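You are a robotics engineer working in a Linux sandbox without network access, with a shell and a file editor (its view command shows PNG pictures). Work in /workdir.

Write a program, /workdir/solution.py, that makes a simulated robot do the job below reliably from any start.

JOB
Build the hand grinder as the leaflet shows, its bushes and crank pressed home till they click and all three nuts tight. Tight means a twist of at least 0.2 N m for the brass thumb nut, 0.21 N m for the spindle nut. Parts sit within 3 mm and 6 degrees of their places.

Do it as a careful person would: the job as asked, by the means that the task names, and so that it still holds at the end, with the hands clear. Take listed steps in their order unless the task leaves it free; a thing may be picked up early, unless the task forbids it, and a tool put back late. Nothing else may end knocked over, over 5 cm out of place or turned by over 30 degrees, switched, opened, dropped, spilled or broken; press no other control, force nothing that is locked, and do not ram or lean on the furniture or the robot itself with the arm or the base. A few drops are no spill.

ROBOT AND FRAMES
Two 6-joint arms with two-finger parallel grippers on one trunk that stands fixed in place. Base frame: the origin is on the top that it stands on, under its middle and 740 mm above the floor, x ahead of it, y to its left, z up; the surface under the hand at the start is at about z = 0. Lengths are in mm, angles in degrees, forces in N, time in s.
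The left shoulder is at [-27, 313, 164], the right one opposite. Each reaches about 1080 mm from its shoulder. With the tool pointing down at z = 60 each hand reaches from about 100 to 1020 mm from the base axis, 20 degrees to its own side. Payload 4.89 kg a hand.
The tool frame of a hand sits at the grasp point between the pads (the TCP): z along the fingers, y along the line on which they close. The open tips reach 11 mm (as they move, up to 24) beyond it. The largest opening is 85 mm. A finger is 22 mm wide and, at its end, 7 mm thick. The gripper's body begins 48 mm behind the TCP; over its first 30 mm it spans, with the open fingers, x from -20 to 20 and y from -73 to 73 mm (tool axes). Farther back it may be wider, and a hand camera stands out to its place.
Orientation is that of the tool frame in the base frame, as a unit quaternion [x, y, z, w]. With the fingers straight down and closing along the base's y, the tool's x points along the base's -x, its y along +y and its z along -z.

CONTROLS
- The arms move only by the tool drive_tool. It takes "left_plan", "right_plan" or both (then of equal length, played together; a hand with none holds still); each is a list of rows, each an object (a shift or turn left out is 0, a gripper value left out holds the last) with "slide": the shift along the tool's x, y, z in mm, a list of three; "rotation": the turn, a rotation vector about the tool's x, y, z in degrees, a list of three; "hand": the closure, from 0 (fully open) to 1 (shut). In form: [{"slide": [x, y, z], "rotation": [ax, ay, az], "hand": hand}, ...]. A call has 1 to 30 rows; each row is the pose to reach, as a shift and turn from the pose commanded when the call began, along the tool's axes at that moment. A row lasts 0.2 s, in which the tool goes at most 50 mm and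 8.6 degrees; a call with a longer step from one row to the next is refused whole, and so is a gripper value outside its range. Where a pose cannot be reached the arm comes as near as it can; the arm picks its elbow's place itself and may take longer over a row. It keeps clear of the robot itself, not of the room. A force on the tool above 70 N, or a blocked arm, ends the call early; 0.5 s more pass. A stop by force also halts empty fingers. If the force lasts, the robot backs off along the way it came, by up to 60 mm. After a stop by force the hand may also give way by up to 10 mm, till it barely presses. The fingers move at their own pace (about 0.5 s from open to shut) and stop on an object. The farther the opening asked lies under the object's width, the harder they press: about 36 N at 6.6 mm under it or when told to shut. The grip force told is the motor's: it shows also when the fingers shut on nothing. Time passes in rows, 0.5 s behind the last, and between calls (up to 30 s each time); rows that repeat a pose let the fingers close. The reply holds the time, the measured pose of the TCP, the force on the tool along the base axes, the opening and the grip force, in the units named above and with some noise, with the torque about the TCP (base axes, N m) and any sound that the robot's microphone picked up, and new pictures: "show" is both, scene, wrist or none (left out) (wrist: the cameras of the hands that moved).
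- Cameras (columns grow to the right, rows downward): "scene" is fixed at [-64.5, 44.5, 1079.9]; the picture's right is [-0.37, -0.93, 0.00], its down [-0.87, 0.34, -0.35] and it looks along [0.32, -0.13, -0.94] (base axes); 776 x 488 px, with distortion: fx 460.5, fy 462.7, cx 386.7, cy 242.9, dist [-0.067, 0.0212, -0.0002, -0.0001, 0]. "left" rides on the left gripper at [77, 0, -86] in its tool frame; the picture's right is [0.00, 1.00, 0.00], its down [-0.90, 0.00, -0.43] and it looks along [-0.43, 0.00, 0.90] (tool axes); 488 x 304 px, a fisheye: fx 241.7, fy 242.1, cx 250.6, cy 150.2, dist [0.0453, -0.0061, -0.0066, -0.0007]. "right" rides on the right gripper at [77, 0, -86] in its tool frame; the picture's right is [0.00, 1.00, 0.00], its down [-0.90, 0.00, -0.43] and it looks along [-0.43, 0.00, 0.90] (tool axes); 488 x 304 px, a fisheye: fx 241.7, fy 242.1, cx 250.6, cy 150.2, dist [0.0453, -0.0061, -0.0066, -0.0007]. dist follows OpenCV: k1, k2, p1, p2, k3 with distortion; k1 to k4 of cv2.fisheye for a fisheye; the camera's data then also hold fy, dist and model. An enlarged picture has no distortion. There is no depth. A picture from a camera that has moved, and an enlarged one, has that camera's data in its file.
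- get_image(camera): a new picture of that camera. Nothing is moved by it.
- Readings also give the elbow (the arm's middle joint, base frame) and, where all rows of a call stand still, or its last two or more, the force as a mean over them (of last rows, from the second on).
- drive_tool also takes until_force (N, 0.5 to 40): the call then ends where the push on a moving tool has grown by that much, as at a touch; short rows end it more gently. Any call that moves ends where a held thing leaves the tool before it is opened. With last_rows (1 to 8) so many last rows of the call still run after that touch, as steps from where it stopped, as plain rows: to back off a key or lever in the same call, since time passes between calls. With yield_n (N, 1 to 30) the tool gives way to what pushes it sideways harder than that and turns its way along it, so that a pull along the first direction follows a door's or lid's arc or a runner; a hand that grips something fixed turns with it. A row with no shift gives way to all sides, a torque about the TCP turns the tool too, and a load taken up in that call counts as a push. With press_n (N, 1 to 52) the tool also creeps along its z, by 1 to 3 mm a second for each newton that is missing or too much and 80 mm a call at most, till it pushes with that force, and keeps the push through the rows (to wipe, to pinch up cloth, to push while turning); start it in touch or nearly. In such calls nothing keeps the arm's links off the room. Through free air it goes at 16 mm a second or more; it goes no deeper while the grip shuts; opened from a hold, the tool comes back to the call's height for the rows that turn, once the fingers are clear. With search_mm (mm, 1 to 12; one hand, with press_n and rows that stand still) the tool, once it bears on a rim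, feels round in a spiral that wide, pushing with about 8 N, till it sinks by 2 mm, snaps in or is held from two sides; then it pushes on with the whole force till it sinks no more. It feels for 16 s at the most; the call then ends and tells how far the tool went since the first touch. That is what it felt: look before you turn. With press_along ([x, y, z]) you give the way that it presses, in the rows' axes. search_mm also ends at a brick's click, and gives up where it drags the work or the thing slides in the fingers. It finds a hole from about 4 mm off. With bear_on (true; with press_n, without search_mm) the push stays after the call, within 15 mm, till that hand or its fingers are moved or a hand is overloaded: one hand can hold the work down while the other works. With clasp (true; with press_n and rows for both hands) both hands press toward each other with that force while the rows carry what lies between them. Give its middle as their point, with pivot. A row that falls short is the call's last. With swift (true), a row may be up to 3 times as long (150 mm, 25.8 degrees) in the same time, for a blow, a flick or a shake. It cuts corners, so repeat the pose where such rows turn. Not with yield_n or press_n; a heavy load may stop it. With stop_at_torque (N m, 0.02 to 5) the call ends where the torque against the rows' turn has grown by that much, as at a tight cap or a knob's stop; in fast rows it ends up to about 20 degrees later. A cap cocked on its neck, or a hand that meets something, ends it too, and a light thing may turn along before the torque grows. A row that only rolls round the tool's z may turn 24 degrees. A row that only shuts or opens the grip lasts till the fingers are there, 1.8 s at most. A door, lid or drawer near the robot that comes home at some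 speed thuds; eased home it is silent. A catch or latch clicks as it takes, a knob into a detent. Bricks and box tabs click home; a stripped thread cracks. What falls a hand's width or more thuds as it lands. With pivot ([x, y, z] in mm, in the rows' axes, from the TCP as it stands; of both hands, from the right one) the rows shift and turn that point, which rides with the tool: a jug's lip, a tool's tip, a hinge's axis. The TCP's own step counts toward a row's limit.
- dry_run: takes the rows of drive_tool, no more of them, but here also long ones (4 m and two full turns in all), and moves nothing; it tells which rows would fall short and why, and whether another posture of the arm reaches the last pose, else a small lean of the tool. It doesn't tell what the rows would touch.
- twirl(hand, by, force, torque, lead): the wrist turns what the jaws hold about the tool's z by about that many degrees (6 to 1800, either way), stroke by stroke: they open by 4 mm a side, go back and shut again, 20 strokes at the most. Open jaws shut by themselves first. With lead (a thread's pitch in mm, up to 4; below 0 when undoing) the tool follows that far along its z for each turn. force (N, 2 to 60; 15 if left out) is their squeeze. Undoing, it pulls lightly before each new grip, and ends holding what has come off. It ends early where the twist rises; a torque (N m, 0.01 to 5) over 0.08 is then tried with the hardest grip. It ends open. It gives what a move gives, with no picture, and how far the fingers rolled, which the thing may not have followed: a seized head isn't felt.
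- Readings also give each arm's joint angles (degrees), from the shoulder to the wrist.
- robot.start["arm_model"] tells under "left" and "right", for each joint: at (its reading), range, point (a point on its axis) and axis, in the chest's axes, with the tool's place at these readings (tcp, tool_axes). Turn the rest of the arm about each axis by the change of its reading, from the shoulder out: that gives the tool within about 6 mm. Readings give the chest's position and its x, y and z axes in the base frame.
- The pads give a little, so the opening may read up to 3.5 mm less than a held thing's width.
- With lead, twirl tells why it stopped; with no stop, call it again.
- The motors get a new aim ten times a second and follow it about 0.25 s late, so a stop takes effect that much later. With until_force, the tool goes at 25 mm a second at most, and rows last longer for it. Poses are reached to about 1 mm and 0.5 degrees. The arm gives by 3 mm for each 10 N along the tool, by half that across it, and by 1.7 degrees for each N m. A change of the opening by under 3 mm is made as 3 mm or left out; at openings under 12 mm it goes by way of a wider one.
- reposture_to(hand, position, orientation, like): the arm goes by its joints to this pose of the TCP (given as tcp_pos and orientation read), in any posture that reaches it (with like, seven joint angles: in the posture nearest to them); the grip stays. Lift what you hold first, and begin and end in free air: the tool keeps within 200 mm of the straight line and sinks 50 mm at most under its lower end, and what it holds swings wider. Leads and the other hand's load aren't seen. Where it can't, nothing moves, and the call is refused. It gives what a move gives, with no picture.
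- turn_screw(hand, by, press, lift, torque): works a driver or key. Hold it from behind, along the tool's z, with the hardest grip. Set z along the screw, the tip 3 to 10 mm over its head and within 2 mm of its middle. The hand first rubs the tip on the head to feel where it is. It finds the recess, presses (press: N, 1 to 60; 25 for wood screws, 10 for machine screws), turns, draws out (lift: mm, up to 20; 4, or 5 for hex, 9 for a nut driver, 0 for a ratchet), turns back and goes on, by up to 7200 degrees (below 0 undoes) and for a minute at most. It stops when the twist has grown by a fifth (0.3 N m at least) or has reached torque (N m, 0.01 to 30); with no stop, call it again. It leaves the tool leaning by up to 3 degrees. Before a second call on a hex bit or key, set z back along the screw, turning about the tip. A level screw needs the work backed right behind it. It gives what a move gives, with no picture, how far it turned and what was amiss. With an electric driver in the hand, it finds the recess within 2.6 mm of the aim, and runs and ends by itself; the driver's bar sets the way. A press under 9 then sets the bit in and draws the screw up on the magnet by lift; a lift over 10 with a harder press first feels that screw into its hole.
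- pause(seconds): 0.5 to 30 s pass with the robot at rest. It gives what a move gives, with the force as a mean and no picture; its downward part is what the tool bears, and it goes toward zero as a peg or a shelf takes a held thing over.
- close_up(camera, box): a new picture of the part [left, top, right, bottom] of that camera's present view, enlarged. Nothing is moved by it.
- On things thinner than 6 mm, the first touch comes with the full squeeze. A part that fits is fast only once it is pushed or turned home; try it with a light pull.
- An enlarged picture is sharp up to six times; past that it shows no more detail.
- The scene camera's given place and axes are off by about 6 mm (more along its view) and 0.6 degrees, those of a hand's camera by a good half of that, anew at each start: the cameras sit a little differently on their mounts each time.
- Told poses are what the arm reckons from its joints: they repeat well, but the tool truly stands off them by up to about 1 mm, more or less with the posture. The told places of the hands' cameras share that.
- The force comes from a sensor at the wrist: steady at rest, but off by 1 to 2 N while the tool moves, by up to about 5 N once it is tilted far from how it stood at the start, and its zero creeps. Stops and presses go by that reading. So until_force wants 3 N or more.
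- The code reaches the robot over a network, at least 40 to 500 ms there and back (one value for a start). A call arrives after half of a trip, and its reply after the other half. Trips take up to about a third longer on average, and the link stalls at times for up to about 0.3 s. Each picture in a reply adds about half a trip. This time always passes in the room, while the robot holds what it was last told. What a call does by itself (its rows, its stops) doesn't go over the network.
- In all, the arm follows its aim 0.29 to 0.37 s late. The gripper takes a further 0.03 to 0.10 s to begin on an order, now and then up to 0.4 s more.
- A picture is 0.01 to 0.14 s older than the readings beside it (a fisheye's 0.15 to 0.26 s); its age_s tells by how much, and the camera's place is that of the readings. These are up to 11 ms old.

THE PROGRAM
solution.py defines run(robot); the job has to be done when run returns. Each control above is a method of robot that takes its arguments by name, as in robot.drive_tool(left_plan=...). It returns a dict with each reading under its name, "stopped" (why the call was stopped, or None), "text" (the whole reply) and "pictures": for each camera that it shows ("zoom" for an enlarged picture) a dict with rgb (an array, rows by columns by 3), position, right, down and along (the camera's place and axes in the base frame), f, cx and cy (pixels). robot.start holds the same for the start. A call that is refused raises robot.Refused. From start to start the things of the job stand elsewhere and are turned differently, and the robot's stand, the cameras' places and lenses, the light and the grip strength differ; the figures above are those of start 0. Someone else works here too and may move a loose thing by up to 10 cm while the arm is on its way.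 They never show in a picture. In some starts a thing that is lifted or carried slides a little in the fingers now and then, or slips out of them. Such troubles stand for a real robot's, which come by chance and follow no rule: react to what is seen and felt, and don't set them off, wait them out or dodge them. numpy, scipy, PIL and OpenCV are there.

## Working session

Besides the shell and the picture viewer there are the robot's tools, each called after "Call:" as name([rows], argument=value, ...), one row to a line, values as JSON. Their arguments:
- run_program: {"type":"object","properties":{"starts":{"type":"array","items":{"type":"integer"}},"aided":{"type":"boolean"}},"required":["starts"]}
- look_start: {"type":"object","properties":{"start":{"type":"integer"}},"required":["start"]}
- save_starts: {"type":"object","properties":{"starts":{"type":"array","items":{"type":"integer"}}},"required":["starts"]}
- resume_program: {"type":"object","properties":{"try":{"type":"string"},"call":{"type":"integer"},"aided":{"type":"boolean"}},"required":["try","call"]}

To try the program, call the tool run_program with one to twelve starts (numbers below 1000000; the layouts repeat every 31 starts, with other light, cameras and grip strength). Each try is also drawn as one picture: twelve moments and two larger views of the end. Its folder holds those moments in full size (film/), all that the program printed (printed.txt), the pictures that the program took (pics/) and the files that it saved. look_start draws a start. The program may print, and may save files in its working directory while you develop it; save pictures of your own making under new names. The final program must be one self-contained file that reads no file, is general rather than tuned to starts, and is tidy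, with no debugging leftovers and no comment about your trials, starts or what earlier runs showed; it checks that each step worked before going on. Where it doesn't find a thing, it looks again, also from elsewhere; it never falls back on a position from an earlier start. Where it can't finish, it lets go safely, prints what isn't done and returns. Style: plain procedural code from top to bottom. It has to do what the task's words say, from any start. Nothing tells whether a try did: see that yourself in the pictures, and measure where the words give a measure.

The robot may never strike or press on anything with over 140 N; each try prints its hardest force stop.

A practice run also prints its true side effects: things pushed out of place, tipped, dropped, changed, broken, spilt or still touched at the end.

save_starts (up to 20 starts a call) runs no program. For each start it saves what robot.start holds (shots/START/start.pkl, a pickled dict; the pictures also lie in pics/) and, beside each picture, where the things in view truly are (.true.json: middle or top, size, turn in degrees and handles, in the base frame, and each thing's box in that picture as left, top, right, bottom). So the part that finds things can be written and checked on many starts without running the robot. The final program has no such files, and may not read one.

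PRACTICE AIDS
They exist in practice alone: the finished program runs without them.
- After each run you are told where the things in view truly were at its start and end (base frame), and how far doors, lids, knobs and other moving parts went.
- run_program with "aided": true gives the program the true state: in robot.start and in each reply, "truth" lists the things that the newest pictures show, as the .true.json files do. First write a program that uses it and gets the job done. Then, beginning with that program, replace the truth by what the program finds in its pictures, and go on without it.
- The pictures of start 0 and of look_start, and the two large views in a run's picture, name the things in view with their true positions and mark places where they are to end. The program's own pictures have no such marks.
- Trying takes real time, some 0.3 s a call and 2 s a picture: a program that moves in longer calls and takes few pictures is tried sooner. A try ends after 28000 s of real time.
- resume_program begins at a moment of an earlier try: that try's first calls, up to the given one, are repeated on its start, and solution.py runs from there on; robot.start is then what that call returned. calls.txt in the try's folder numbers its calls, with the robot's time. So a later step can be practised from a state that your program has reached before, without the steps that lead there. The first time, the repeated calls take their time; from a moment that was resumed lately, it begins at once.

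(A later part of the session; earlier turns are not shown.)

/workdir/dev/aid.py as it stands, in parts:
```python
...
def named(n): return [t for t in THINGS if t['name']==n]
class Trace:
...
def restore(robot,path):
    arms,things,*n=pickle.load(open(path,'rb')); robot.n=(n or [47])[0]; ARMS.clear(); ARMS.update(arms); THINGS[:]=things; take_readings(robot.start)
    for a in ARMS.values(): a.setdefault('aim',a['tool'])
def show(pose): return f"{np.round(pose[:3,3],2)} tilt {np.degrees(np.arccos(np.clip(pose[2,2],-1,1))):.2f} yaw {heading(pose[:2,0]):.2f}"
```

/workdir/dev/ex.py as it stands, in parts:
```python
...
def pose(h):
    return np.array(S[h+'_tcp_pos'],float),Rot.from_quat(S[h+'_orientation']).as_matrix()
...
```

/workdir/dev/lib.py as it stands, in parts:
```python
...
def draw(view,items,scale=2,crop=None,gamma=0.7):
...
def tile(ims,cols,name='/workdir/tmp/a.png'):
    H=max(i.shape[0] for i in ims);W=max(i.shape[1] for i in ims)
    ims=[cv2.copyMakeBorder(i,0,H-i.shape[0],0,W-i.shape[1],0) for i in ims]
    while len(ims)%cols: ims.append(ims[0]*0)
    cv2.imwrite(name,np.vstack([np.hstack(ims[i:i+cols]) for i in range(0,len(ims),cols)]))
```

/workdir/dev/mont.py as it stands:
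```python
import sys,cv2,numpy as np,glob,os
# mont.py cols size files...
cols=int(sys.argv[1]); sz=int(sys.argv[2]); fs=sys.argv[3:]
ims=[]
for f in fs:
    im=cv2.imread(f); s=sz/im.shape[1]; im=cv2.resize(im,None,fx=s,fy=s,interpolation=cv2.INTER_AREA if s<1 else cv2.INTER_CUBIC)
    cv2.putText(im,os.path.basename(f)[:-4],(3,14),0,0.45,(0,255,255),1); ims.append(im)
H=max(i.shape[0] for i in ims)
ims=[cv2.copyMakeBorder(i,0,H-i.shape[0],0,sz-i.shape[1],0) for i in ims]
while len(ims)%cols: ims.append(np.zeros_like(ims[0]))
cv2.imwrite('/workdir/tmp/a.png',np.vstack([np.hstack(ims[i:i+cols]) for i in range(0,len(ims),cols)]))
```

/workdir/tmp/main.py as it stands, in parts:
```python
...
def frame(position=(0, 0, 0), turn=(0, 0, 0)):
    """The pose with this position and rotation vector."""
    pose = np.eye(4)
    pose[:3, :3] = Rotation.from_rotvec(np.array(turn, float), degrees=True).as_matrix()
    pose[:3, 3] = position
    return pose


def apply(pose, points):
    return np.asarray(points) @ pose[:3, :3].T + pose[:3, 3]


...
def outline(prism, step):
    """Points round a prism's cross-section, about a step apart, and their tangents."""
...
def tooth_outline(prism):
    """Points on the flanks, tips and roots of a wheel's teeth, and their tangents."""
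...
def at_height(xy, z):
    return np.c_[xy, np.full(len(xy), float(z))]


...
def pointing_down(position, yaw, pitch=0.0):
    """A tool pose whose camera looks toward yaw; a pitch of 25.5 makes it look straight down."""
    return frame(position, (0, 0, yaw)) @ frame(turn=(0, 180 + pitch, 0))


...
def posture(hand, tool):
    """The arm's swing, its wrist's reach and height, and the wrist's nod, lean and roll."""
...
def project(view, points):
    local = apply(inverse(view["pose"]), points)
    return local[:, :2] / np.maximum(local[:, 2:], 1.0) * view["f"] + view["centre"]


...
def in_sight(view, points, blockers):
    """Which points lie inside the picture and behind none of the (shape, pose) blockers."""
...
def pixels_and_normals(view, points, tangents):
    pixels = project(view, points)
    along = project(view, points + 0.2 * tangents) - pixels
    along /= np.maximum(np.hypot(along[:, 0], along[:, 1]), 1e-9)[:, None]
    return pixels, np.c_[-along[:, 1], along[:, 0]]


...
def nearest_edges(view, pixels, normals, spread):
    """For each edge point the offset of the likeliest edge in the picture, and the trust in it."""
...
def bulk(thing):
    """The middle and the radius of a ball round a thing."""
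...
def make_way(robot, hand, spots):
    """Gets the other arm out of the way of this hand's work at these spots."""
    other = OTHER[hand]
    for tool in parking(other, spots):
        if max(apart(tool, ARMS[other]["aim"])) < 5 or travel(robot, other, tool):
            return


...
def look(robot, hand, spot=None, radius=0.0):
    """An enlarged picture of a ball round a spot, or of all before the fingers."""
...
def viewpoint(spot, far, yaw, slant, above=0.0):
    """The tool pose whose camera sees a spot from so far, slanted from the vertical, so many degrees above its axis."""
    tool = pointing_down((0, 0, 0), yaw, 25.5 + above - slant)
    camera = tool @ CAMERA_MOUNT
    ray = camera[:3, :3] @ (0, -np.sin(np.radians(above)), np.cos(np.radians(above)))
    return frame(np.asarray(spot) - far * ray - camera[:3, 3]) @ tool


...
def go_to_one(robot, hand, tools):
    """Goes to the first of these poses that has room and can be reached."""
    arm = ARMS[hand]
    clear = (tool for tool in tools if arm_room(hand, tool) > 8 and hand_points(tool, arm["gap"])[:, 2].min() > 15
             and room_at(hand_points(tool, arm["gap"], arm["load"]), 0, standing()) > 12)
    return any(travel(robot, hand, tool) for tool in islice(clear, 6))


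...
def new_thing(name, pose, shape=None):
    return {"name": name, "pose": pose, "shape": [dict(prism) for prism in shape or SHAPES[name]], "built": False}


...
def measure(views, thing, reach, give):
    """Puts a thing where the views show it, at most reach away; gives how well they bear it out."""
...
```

Call:
resume_program(try="015_start3", call=153, aided=true)

```text
start 3: the program ran to its end; ended at 228 s after 25 calls; force stops 0; side effects: hg double is still touched; picture: runs/016_start3/film.png
truly, at the start (base frame, mm): grinder bed middle [287.0, -31.0, 49.0], turned 70.0 degrees; drive gear middle [353.0, 362.0, 46.0], turned 75.0 degrees; double gear middle [90.0, 204.0, 34.0], turned 27.0 degrees; pinion spindle middle [208.0, 165.0, 56.0], turned 167.0 degrees; spacer pillar middle [465.0, -233.0, 50.0], turned -93.0 degrees; spacer pillar middle [462.0, -288.0, 50.0], turned -93.0 degrees; bridge bar middle [456.0, -70.0, 5.0], turned -86.0 degrees; steel flange middle [348.0, -210.0, 4.0], turned 46.0 degrees; small grindstone middle [340.0, -385.0, 8.0], turned -3.0 degrees; steel flange middle [247.0, -313.0, 4.0], turned 72.0 degrees; tool rest middle [420.0, -518.0, 42.0], turned -168.0 degrees; bronze bush middle [547.0, 224.0, 11.0], turned -51.0 degrees; bronze bush middle [187.0, 294.0, 11.0], turned 169.0 degrees; bronze bush middle [134.0, 46.0, 11.0], turned 98.0 degrees; brass thumb nut middle [92.0, -31.0, 7.0], turned -119.0 degrees; brass thumb nut middle [275.0, -238.0, 7.0], turned 67.0 degrees
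truly, at the end (base frame, mm): grinder bed middle [287.0, -31.0, 49.0], turned 70.0 degrees; drive gear middle [353.0, 362.0, 46.0], turned 75.0 degrees; double gear middle [279.0, -28.0, 54.0], turned 15.0 degrees; pinion spindle middle [352.0, 38.0, 23.0], turned 108.0 degrees; spacer pillar middle [465.0, -233.0, 50.0], turned -93.0 degrees; spacer pillar middle [462.0, -288.0, 50.0], turned -93.0 degrees; bridge bar middle [456.0, -70.0, 5.0], turned -86.0 degrees; steel flange middle [348.0, -210.0, 4.0], turned 46.0 degrees; small grindstone middle [340.0, -385.0, 8.0], turned -3.0 degrees; tool rest middle [420.0, -518.0, 42.0], turned -168.0 degrees; bronze bush middle [263.0, -71.0, 27.0], turned -93.0 degrees; bronze bush middle [279.0, -28.0, 27.0], turned 144.0 degrees; bronze bush middle [137.0, 50.0, 11.0], turned 98.0 degrees; brass thumb nut middle [92.0, -31.0, 7.0], turned -119.0 degrees; brass thumb nut middle [275.0, -238.0, 7.0], turned 67.0 degrees; spindle nut middle [164.0, -92.0, 8.0], turned 96.0 degrees
PICK double gear right 30 [-0.   -0.   74.49] tilt 180.00 yaw -135.00 0.86
no view
double gear from [ 90. 204.   0.] tilt 0.00 yaw 27.00 to [ 89.86 203.69   2.15] tilt 0.00 yaw 27.00 support 0.74
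  #163 drive_tool {'until_force': 8} t=212.4 p=[89.6, 203.6, 76.9] F=[-0.2, 0.4, -0.1] T=[-0.07, -0.03, 0.03] gap=30.0 g=0.1 []
gap 14.1 [0.2 0.1 0. ] gripped [ 0.01 -0.46 74.85] [-0.33 -0.43 74.84] 0.68
bed [279.37 -28.5   -0.37] tilt 0.13 yaw 69.47 -> [278.99 -28.    -0.44] tilt 0.13 yaw 69.28 0.83
held [-0.33 -0.43 74.84] [-0.49 -0.34 74.73] [ 0.3  -0.18 -0.18] 0.69
mesh error -3.125000000000009
-5.599999999999996
  #173 drive_tool {'until_force': 5} t=222.8 p=[278.6, -29.2, 102.7] F=[-0.1, -1.0, -2.9] T=[-0.06, 0.02, 0.02] gap=14.1 g=37.2 ["stopped in row 7 (right hand): the force on the tool changed by as much as was asked; the commanded pose now lies on the row's line, as far along as t"]
lowered [ 0.14 -0.68  8.3 ] [-0.1 -1.  -2.9]
== checkpoint tooth after call 174
  #175 drive_tool {'press_n': 3} t=225.9 p=[278.6, -29.2, 97.1] F=[-0.1, 0.3, 0.1] T=[-0.02, -0.03, 0.02] gap=14.1 g=36.8 []
[ 0.14 -0.68  2.7 ]
  #177 drive_tool {'press_n': 3} t=228.3 p=[278.5, -29.1, 97.1] F=[-0.2, 1.1, -0.3] T=[-0.05, -0.01, 0.02] gap=14.1 g=36.9 []
[ 0.04 -0.58  2.7 ]
[([352.0, 38.0, 23.0], 108.0, 105, [-12.0, 59.0])]
[([279.0, -28.0, 54.0], 15.0, 0, [20.0, 88.0])]
```

```bash
cd /workdir; python3 dev/mont.py 3 488 runs/016_start3/[0-9m]*.png
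```

```text
(no output)
```

View /workdir/tmp/a.png

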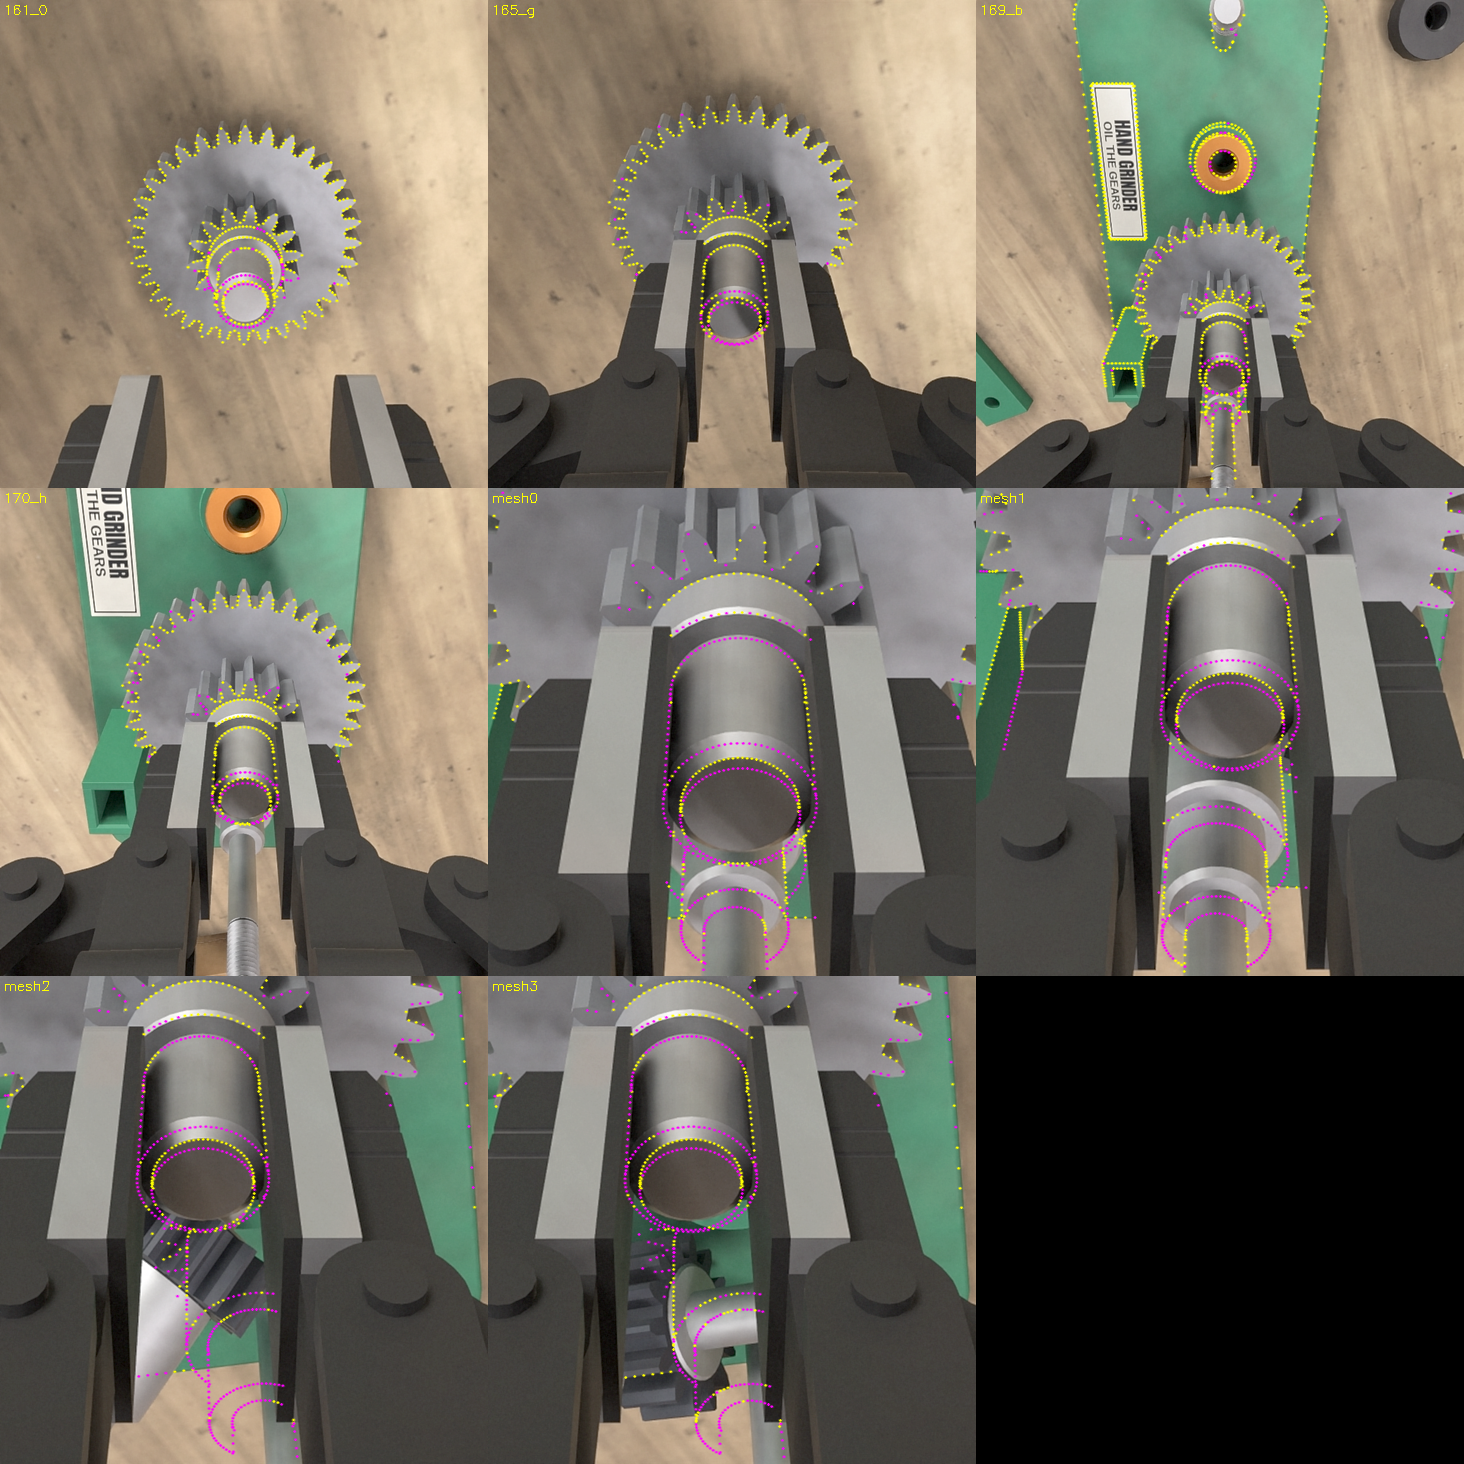

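```bash
cd /workdir; cat > solution.py <<'E'
import sys; sys.path.insert(0,'/workdir/dev')
from exp1 import *
def run(robot):
    robot=Trace(robot,0); restore(robot,'/workdir/runs/011_start3/cal.pkl')
    named('leaflet')[0]['pose']=frame((650,44,0))
    THINGS.append(new_thing('spindle nut',frame((164,-92,0)))); THINGS.append(new_thing('crank',frame((456,-398,22),(0,0,-93))))
    out=[]
    for name,k,hand in (('drive gear',0,'left'),('pinion',0,'left'),('bush',2,'left'),('double gear',0,'right'),('spindle nut',0,'right'),('thumb nut',1,'right'),('flange',0,'right'),('stone',0,'right'),('pillar',1,'right'),('crank',0,'right'),('tool rest',0,'right'),('bridge',0,'right')):
        t=named(name)[k]; middle,radius=bulk(t); make_way(robot,hand,[middle]); views=[]
        sw=posture(hand,pointing_down(middle,0))[0]
        turns=[(-140,25),(-100,50),(-60,3),(-20,40),(20,20),(60,55),(100,10),(140,40)]
        if posture(hand,ARMS[hand]['tool'])[5]*SIDE[hand]>0: turns=turns[::-1]
        for turn,sl in turns:
            tools=[viewpoint(middle,far,sw+turn+m,sl,ab) for far in (135+radius,175+radius,230+radius) for m in (0,15,-15) for ab in (sl-25.5 if sl<36 else 5,8)]
            if go_to_one(robot,hand,tools):
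                v=look(robot,hand,middle,radius+6); v.pop('smooth'); views.append(v)
        out.append((t,views)); print(name,len(views))
    pickle.dump(out,open('parts.pkl','wb'))
E
```

```text
(no output)
```

Call:
resume_program(try="011_start3", call=47)

```text
start 3: the program ran to its end; ended at 285 s after 276 calls; force stops 0; side effects: none; picture: runs/017_start3/film.png
truly, at the start (base frame, mm): grinder bed middle [287.0, -31.0, 49.0], turned 70.0 degrees; drive gear middle [353.0, 362.0, 46.0], turned 75.0 degrees; double gear middle [90.0, 204.0, 34.0], turned 27.0 degrees; pinion spindle middle [208.0, 165.0, 56.0], turned 167.0 degrees; spacer pillar middle [465.0, -233.0, 50.0], turned -93.0 degrees; spacer pillar middle [462.0, -288.0, 50.0], turned -93.0 degrees; bridge bar middle [456.0, -70.0, 5.0], turned -86.0 degrees; steel flange middle [348.0, -210.0, 4.0], turned 46.0 degrees; small grindstone middle [340.0, -385.0, 8.0], turned -3.0 degrees; steel flange middle [247.0, -313.0, 4.0], turned 72.0 degrees; tool rest middle [420.0, -518.0, 42.0], turned -168.0 degrees; bronze bush middle [547.0, 224.0, 11.0], turned -51.0 degrees; bronze bush middle [187.0, 294.0, 11.0], turned 169.0 degrees; bronze bush middle [134.0, 46.0, 11.0], turned 98.0 degrees; brass thumb nut middle [92.0, -31.0, 7.0], turned -119.0 degrees; brass thumb nut middle [275.0, -238.0, 7.0], turned 67.0 degrees
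truly, at the end (base frame, mm): grinder bed middle [287.0, -31.0, 49.0], turned 70.0 degrees; drive gear middle [353.0, 362.0, 46.0], turned 75.0 degrees; double gear middle [90.0, 204.0, 34.0], turned 27.0 degrees; pinion spindle middle [208.0, 165.0, 56.0], turned 167.0 degrees; spacer pillar middle [465.0, -233.0, 50.0], turned -93.0 degrees; spacer pillar middle [462.0, -288.0, 50.0], turned -93.0 degrees; bridge bar middle [456.0, -70.0, 5.0], turned -86.0 degrees; steel flange middle [348.0, -210.0, 4.0], turned 46.0 degrees; small grindstone middle [340.0, -385.0, 8.0], turned -3.0 degrees; steel flange middle [247.0, -313.0, 4.0], turned 72.0 degrees; tool rest middle [420.0, -518.0, 42.0], turned -168.0 degrees; bronze bush middle [547.0, 224.0, 11.0], turned -51.0 degrees; bronze bush middle [187.0, 294.0, 11.0], turned 169.0 degrees; bronze bush middle [134.0, 46.0, 11.0], turned 98.0 degrees; brass thumb nut middle [92.0, -31.0, 7.0], turned -119.0 degrees; brass thumb nut middle [275.0, -238.0, 7.0], turned 67.0 degrees
drive gear 8
pinion 8
bush 8
double gear 0
spindle nut 8
thumb nut 8
flange 8
stone 8
pillar 8
crank 8
tool rest 8
bridge 8
```

```bash
cd /workdir; cat > dev/dims.py <<'E'
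import sys; sys.path.insert(0,'/workdir/dev')
from aid import *
def load(f):
    out=pickle.load(open(f,'rb'))
    for t,views in out:
        for v in views: v['smooth']=cv2.GaussianBlur(v['rgb'].astype(np.float32),(0,0),0.8)
    return out
def ringfit(views,shape,pose):
    res=[]
    for i,p in enumerate(shape):
        if p['teeth']:
            ring,al=tooth_outline(p); kind=np.tile(np.array([0,1,2,0,1,2,3,4]),p['teeth']); groups=[('flank%d'%k if k<3 else ('tip','root')[k-3],p['high'],kind==k) for k in range(5)]
        else:
            ring,al=outline(p,1); groups=[(l,p[l],np.ones(len(ring),bool)) for l in (('high',) if p['colour']=='bore' else ('low','high'))]
        for l,z,m in groups:
            P=at_height(ring[m],z); T=at_height(al[m],0); out=np.c_[T[:,1],-T[:,0],0*T[:,0]]
            if p['teeth'] and l.startswith('flank'): out*=np.tile([-1,1],p['teeth'])[:,None]
            else: out*=np.sign(((P[:,:2]-p['at'])*out[:,:2]).sum(1))[:,None]
            x=np.zeros(3)
            for it,sp in enumerate((4,3,2,1.5)):
                A=[];b=[];w=[]
                for v in views:
                    seen=in_sight(v,apply(pose,P+(0,0,.9*(p['colour']=='bore'))),[(shape,pose)])
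                    if seen.sum()<3: continue
                    ox=np.abs(out[seen,0])>.99 if p['half'][0]!=p['half'][1] else np.zeros(seen.sum(),bool)
                    Q=apply(pose,P[seen]+out[seen]*np.where(ox,x[2],x[0])[:,None]+(0,0,x[1])); px,n=pixels_and_normals(v,Q,T[seen]@pose[:3,:3].T)
                    o,tr=nearest_edges(v,px,n,sp); rr=((project(v,Q+out[seen]@pose[:3,:3].T*.1)-px)*n).sum(1)*10
                    A.append(np.c_[rr*~ox,((project(v,Q+UP*.1)-px)*n).sum(1)*10,rr*ox]); b.append(o); w.append(tr)
                if not A: break
                A=np.vstack(A);b=np.concatenate(b);w=np.concatenate(w)
                x+=np.linalg.solve(A.T@(A*w[:,None])+np.eye(3)*20,A.T@(b*w))
            if len(A): res.append(f"   {i} {p['colour']} {p['half']} {l}={z}: dr {x[0]:+.2f} dz {x[1]:+.2f}"+(f" dx {x[2]:+.2f}" if x[2] else '')+f" n {len(w)} tr {w.mean():.2f}")
    return res
if __name__=='__main__':
    data=load(sys.argv[1]); names=sys.argv[2:]; ims=[]
    for t,views in data:
        if not views or names and t['name'] not in names: continue
        t=new_thing(t['name'],t['pose']); THINGS[:]=[t]
        free=4 if t['name'] in GRIP_YAWS else .01
        measure(views[2:3],t,12,(4,4,.01,.01,.01,free)); s=measure(views,t,0,(4,4,.01,.01,.01,free)); a=show(t['pose'])
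        P=fit(views,t['shape'],t['pose'],np.array([4,4,4,.01,.01,free]))
        print(t['name'],a,round(s,2),'free z',np.round(P[:3,3]-t['pose'][:3,3],2),'single',[round(fit([v],t['shape'],t['pose'],np.array([4,4,4,.01,.01,free]))[2,3]-t['pose'][2,3],1).item() for v in views])
        print('\n'.join(ringfit(views,t['shape'],t['pose'])))
        ims+=[draw(views[k],[(t['shape'],t['pose'],[])],1) for k in (0,1,2,5)]
    tile(ims,4)
E
python3 dev/dims.py runs/017_start3/parts.pkl 'drive gear' pinion crank 'tool rest'
```

```text
drive gear [352.96 362.6    0.05] tilt 0.00 yaw 75.00 0.5 free z [-0.06  0.01  0.8 ] single [1.1, 0.0, -0.0, 0.8, 1.4, 1.1, 0.7, 1.2]
   2 yellow [32 32] flank0=40: dr +0.26 dz +0.93 n 467 tr 0.89
   2 yellow [32 32] flank1=40: dr +0.13 dz +0.90 n 470 tr 0.89
   2 yellow [32 32] flank2=40: dr +0.08 dz +0.86 n 474 tr 0.88
   2 yellow [32 32] tip=40: dr +0.15 dz +0.79 n 239 tr 0.84
   2 yellow [32 32] root=40: dr +0.07 dz +0.87 n 234 tr 0.89
   3 grey [10 10] low=40: dr -0.09 dz +1.13 n 259 tr 0.86
   3 grey [10 10] high=49: dr -0.02 dz +0.32 n 357 tr 0.83
   4 grey [7 7] low=49: dr -0.02 dz +0.97 n 179 tr 0.78
   4 grey [7 7] high=76.5: dr +0.02 dz +0.47 n 235 tr 0.81
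   5 grey [5 5] low=76.5: dr +0.02 dz +0.51 n 129 tr 0.71
   5 grey [5 5] high=91: dr +0.04 dz -0.11 n 196 tr 0.80
   6 grey [3.8 3.8] low=91: dr +0.01 dz +1.15 n 85 tr 0.71
   6 grey [3.8 3.8] high=92: dr +0.04 dz +0.17 n 140 tr 0.74
pinion [208.88 163.93   0.  ] tilt 0.00 yaw 167.00 0.33 free z [-0.    0.56  0.35] single [-0.5, -0.4, -0.7, -1.3, -0.4, -0.7, -0.2, -1.3]
   0 grey [5 5] low=0: dr -0.40 dz +0.52 n 43 tr 0.70
   1 grey [14 14] flank0=29: dr +0.27 dz +0.08 n 149 tr 0.50
   1 grey [14 14] flank1=29: dr +0.02 dz -0.17 n 155 tr 0.46
   1 grey [14 14] flank2=29: dr +0.02 dz +0.08 n 163 tr 0.48
   1 grey [14 14] tip=29: dr -0.02 dz +0.28 n 86 tr 0.60
   1 grey [14 14] root=29: dr -0.31 dz +0.07 n 70 tr 0.59
   2 grey [10 10] low=29: dr -0.17 dz +1.10 n 257 tr 0.71
   2 grey [10 10] high=49: dr -0.14 dz +0.57 n 358 tr 0.70
   3 grey [7 7] low=49: dr -0.19 dz +0.37 n 177 tr 0.52
   3 grey [7 7] high=61.5: dr -0.24 dz +0.43 n 257 tr 0.65
   4 grey [4 4] low=61.5: dr -0.31 dz -0.55 n 112 tr 0.46
   4 grey [4 4] high=110: dr -0.13 dz -0.11 n 161 tr 0.49
   5 grey [3 3] low=110: dr +0.27 dz +0.76 n 69 tr 0.52
   5 grey [3 3] high=111: dr +0.20 dz +0.01 n 112 tr 0.53
crank [ 454.93 -402.54   22.01] tilt 0.00 yaw -93.29 0.24 free z [-0.08 -0.07  0.53] single [0.2, 0.2, 0.0, -0.0, -0.1, 0.9, -0.5, -0.0]
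   0 red [11 11] low=0: dr +0.01 dz +0.05 n 232 tr 0.81
   0 red [11 11] high=20: dr -0.02 dz +0.79 n 524 tr 0.71
   1 red [22  7] low=14: dr -0.47 dz +0.05 dx -0.51 n 278 tr 0.72
   1 red [22  7] high=20: dr -0.20 dz +0.51 dx -0.24 n 576 tr 0.47
   2 wood [9 9] low=24: dr -0.74 dz -1.05 n 243 tr 0.38
   2 wood [9 9] high=52: dr +0.19 dz -0.52 n 318 tr 0.31
   3 wood [6.8 6.8] low=52: dr -0.58 dz -0.53 n 155 tr 0.16
   3 wood [6.8 6.8] high=56: dr +0.20 dz -0.02 n 280 tr 0.63
tool rest [ 419.48 -517.46    0.  ] tilt 0.01 yaw -167.65 0.2 free z [ 0.17 -0.29 -0.48] single [-1.2, -1.7, -1.7, -1.2, -1.4, -0.9, -1.6, -1.2]
   0 grey [7.  4.5] low=0: dr -0.07 dz +0.43 dx -0.16 n 188 tr 0.65
   1 grey [20 12] low=76: dr -0.07 dz -0.67 dx -0.18 n 489 tr 0.58
   1 grey [20 12] high=84: dr -0.47 dz -0.02 dx -0.39 n 923 tr 0.57
```

View /workdir/tmp/a.png

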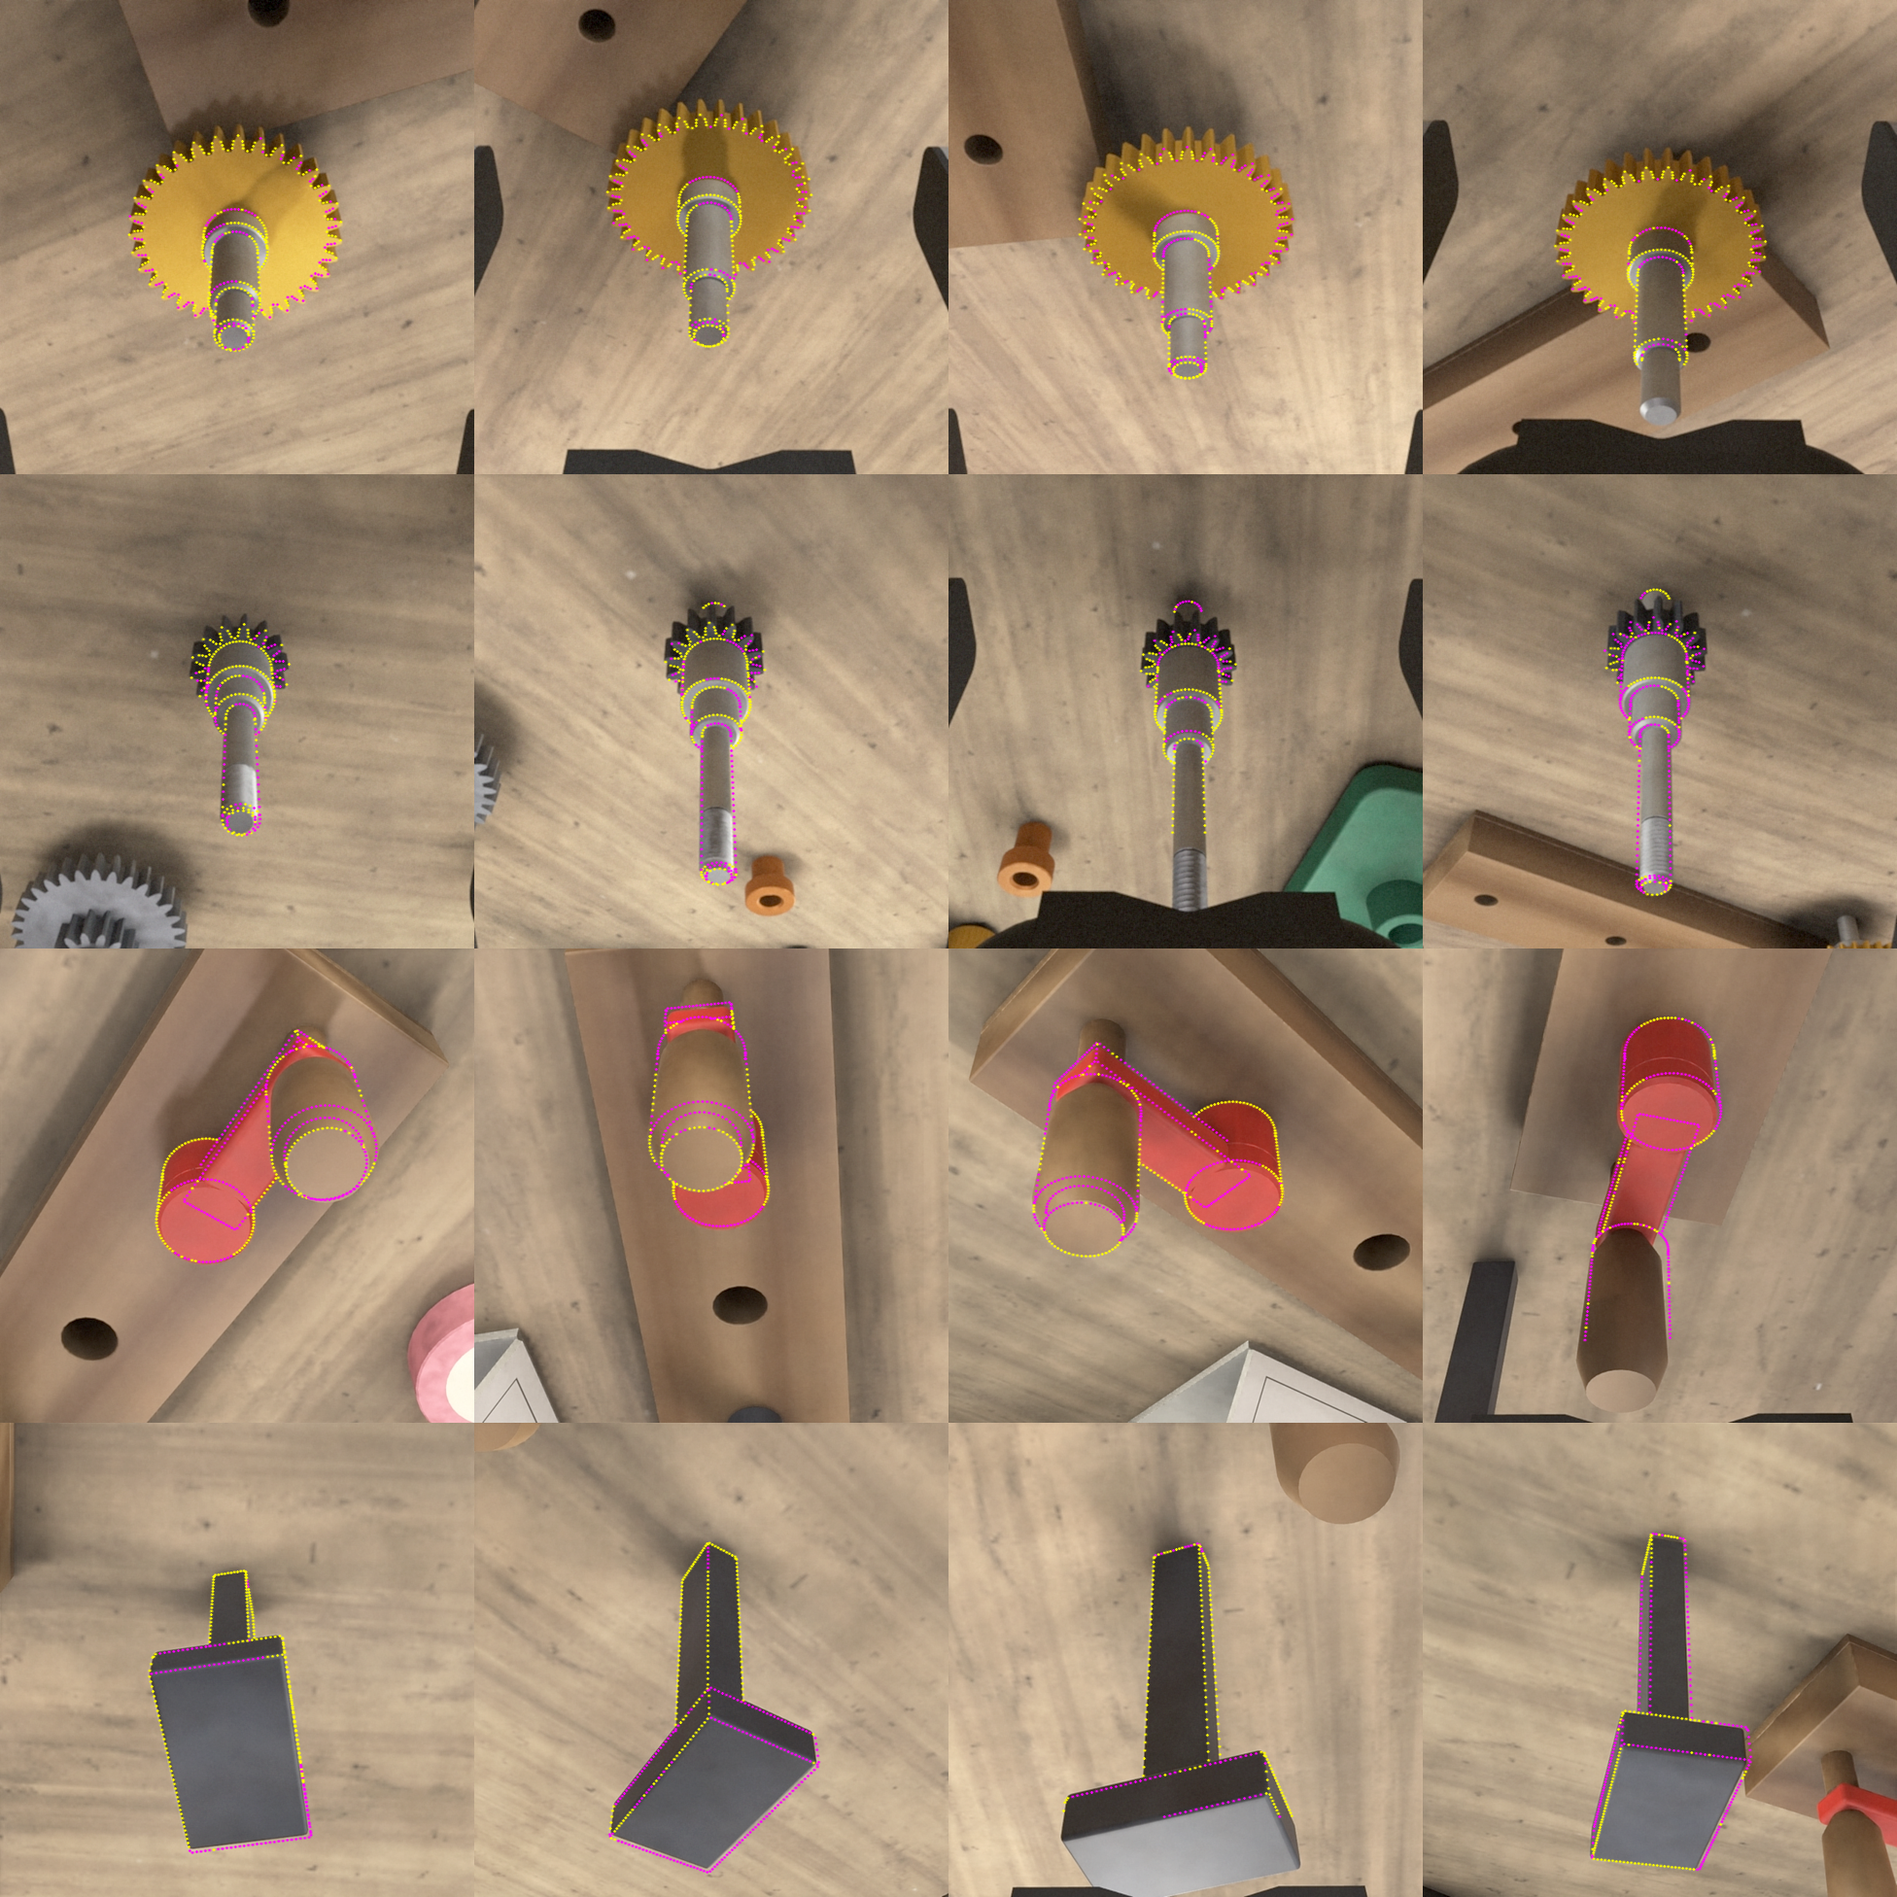

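```bash
cd /workdir; python3 dev/dims.py runs/017_start3/parts.pkl bush 'spindle nut' 'thumb nut' flange stone pillar bridge; python3 -c "
import cv2
a=cv2.imread('/workdir/tmp/a.png'); import numpy as np
t=[a[i*488:(i+1)*488,j*488:(j+1)*488][94:394,94:394] if i<6 else cv2.resize(a[i*488:(i+1)*488,j*488:(j+1)*488],(300,300)) for j in (1,2,3) for i in range(7)]
cv2.imwrite('/workdir/tmp/a.png',np.vstack([np.hstack(t[k*7:k*7+7]) for k in range(3)]))"
```

```text
bush [134.59  45.71  -0.  ] tilt 0.00 yaw 98.00 0.42 free z [ 0.01 -0.03 -0.05] single [-0.9, 0.5, 0.3, -1.3, -0.6, 0.1, -1.1, 0.4]
   0 orange [7.7 7.7] low=0: dr -0.10 dz -0.02 n 159 tr 0.60
   1 orange [11.4 11.4] low=14: dr +0.01 dz +0.44 n 271 tr 0.56
   1 orange [11.4 11.4] high=22: dr -0.06 dz +0.01 n 544 tr 0.59
   2 bore [5.3 5.3] high=21.3: dr -0.07 dz -0.03 n 256 tr 0.66
spindle nut [163.76 -92.21  -0.  ] tilt 0.00 yaw 0.00 0.41 free z [ 0.05  0.06 -0.12] single [-2.0, -1.6, 0.2, -0.7, -0.9, 0.5, -0.4, -1.3]
   0 grey [15.3 15.3] low=0: dr -0.23 dz +0.06 n 280 tr 0.46
   0 grey [15.3 15.3] high=15: dr -0.07 dz -0.01 n 640 tr 0.65
   1 bore [4.4 4.4] high=14.4: dr -0.05 dz -0.13 n 192 tr 0.62
thumb nut [ 274.66 -237.71   -0.01] tilt 0.00 yaw 67.00 0.43 free z [ 0.01  0.07 -0.13] single [-0.6, 0.1, 0.5, 0.1, -0.2, -1.8, -1.6, -1.3]
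   0 yellow [13.3 13.3] low=0: dr -0.10 dz +0.37 n 317 tr 0.45
   0 yellow [13.3 13.3] high=14: dr -0.10 dz +0.06 n 640 tr 0.69
   1 bore [4.4 4.4] high=13.4: dr -0.03 dz -0.12 n 192 tr 0.73
flange [ 348.18 -209.63   -0.01] tilt 0.00 yaw 46.00 0.43 free z [ 0.12  0.08 -0.36] single [-0.7, -0.7, -0.4, -0.6, -0.4, -0.5, -0.8, -0.8]
   0 grey [17 17] low=0: dr -0.06 dz +0.29 n 315 tr 0.70
   0 grey [17 17] high=7.6: dr -0.07 dz -0.48 n 640 tr 0.59
   1 bore [4.4 4.4] high=7.6: dr +0.02 dz -0.24 n 192 tr 0.64
stone [ 340.35 -384.58   -0.  ] tilt 0.00 yaw -3.00 0.31 free z [-0.   -0.   -0.14] single [-0.6, -0.6, -0.5, -0.7, -0.7, -0.3, -0.3, -0.3]
   0 pink [28 28] low=0: dr -0.02 dz +0.66 n 286 tr 0.81
   0 pink [28 28] high=16: dr -0.05 dz -0.52 n 640 tr 0.76
   1 pale [19 19] high=16: dr -0.03 dz +0.18 n 640 tr 0.77
   2 bore [4.4 4.4] high=15.4: dr -0.04 dz -0.17 n 192 tr 0.80
pillar [ 461.52 -288.03   21.99] tilt 0.00 yaw -93.00 0.49 free z [-0.    0.06 -0.15] single [-0.2, -0.6, -0.6, -0.7, -0.6, -0.1, -0.6, -0.4]
   0 grey [9 9] low=0: dr -0.03 dz -0.12 n 238 tr 0.71
   0 grey [9 9] high=56: dr -0.05 dz -0.17 n 448 tr 0.69
   1 bore [4.4 4.4] high=55.3: dr -0.04 dz -0.14 n 192 tr 0.72
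bridge [456.02 -70.4   -0.01] tilt 0.00 yaw -86.47 0.74 free z [ 0.09  0.02 -0.58] single [-0.7, -0.6, -1.0, -0.5, -0.5, -0.6, -0.4, -0.4]
   0 green [107  16] low=0: dr -0.27 dz -0.82 dx -0.09 n 397 tr 0.87
   0 green [107  16] high=10: dr -0.07 dz -0.55 dx -0.01 n 1103 tr 0.92
   1 bore [7.4 7.4] high=10: dr +0.09 dz -0.62 n 352 tr 0.95
   2 bore [7.4 7.4] high=10: dr +0.10 dz -0.56 n 352 tr 0.96
   3 bore [7.4 7.4] high=10: dr +0.12 dz -0.47 n 352 tr 0.96
   4 bore [4.5 4.5] high=10: dr +0.10 dz -0.67 n 202 tr 0.96
   5 bore [4.5 4.5] high=10: dr +0.12 dz -0.39 n 224 tr 0.97
```

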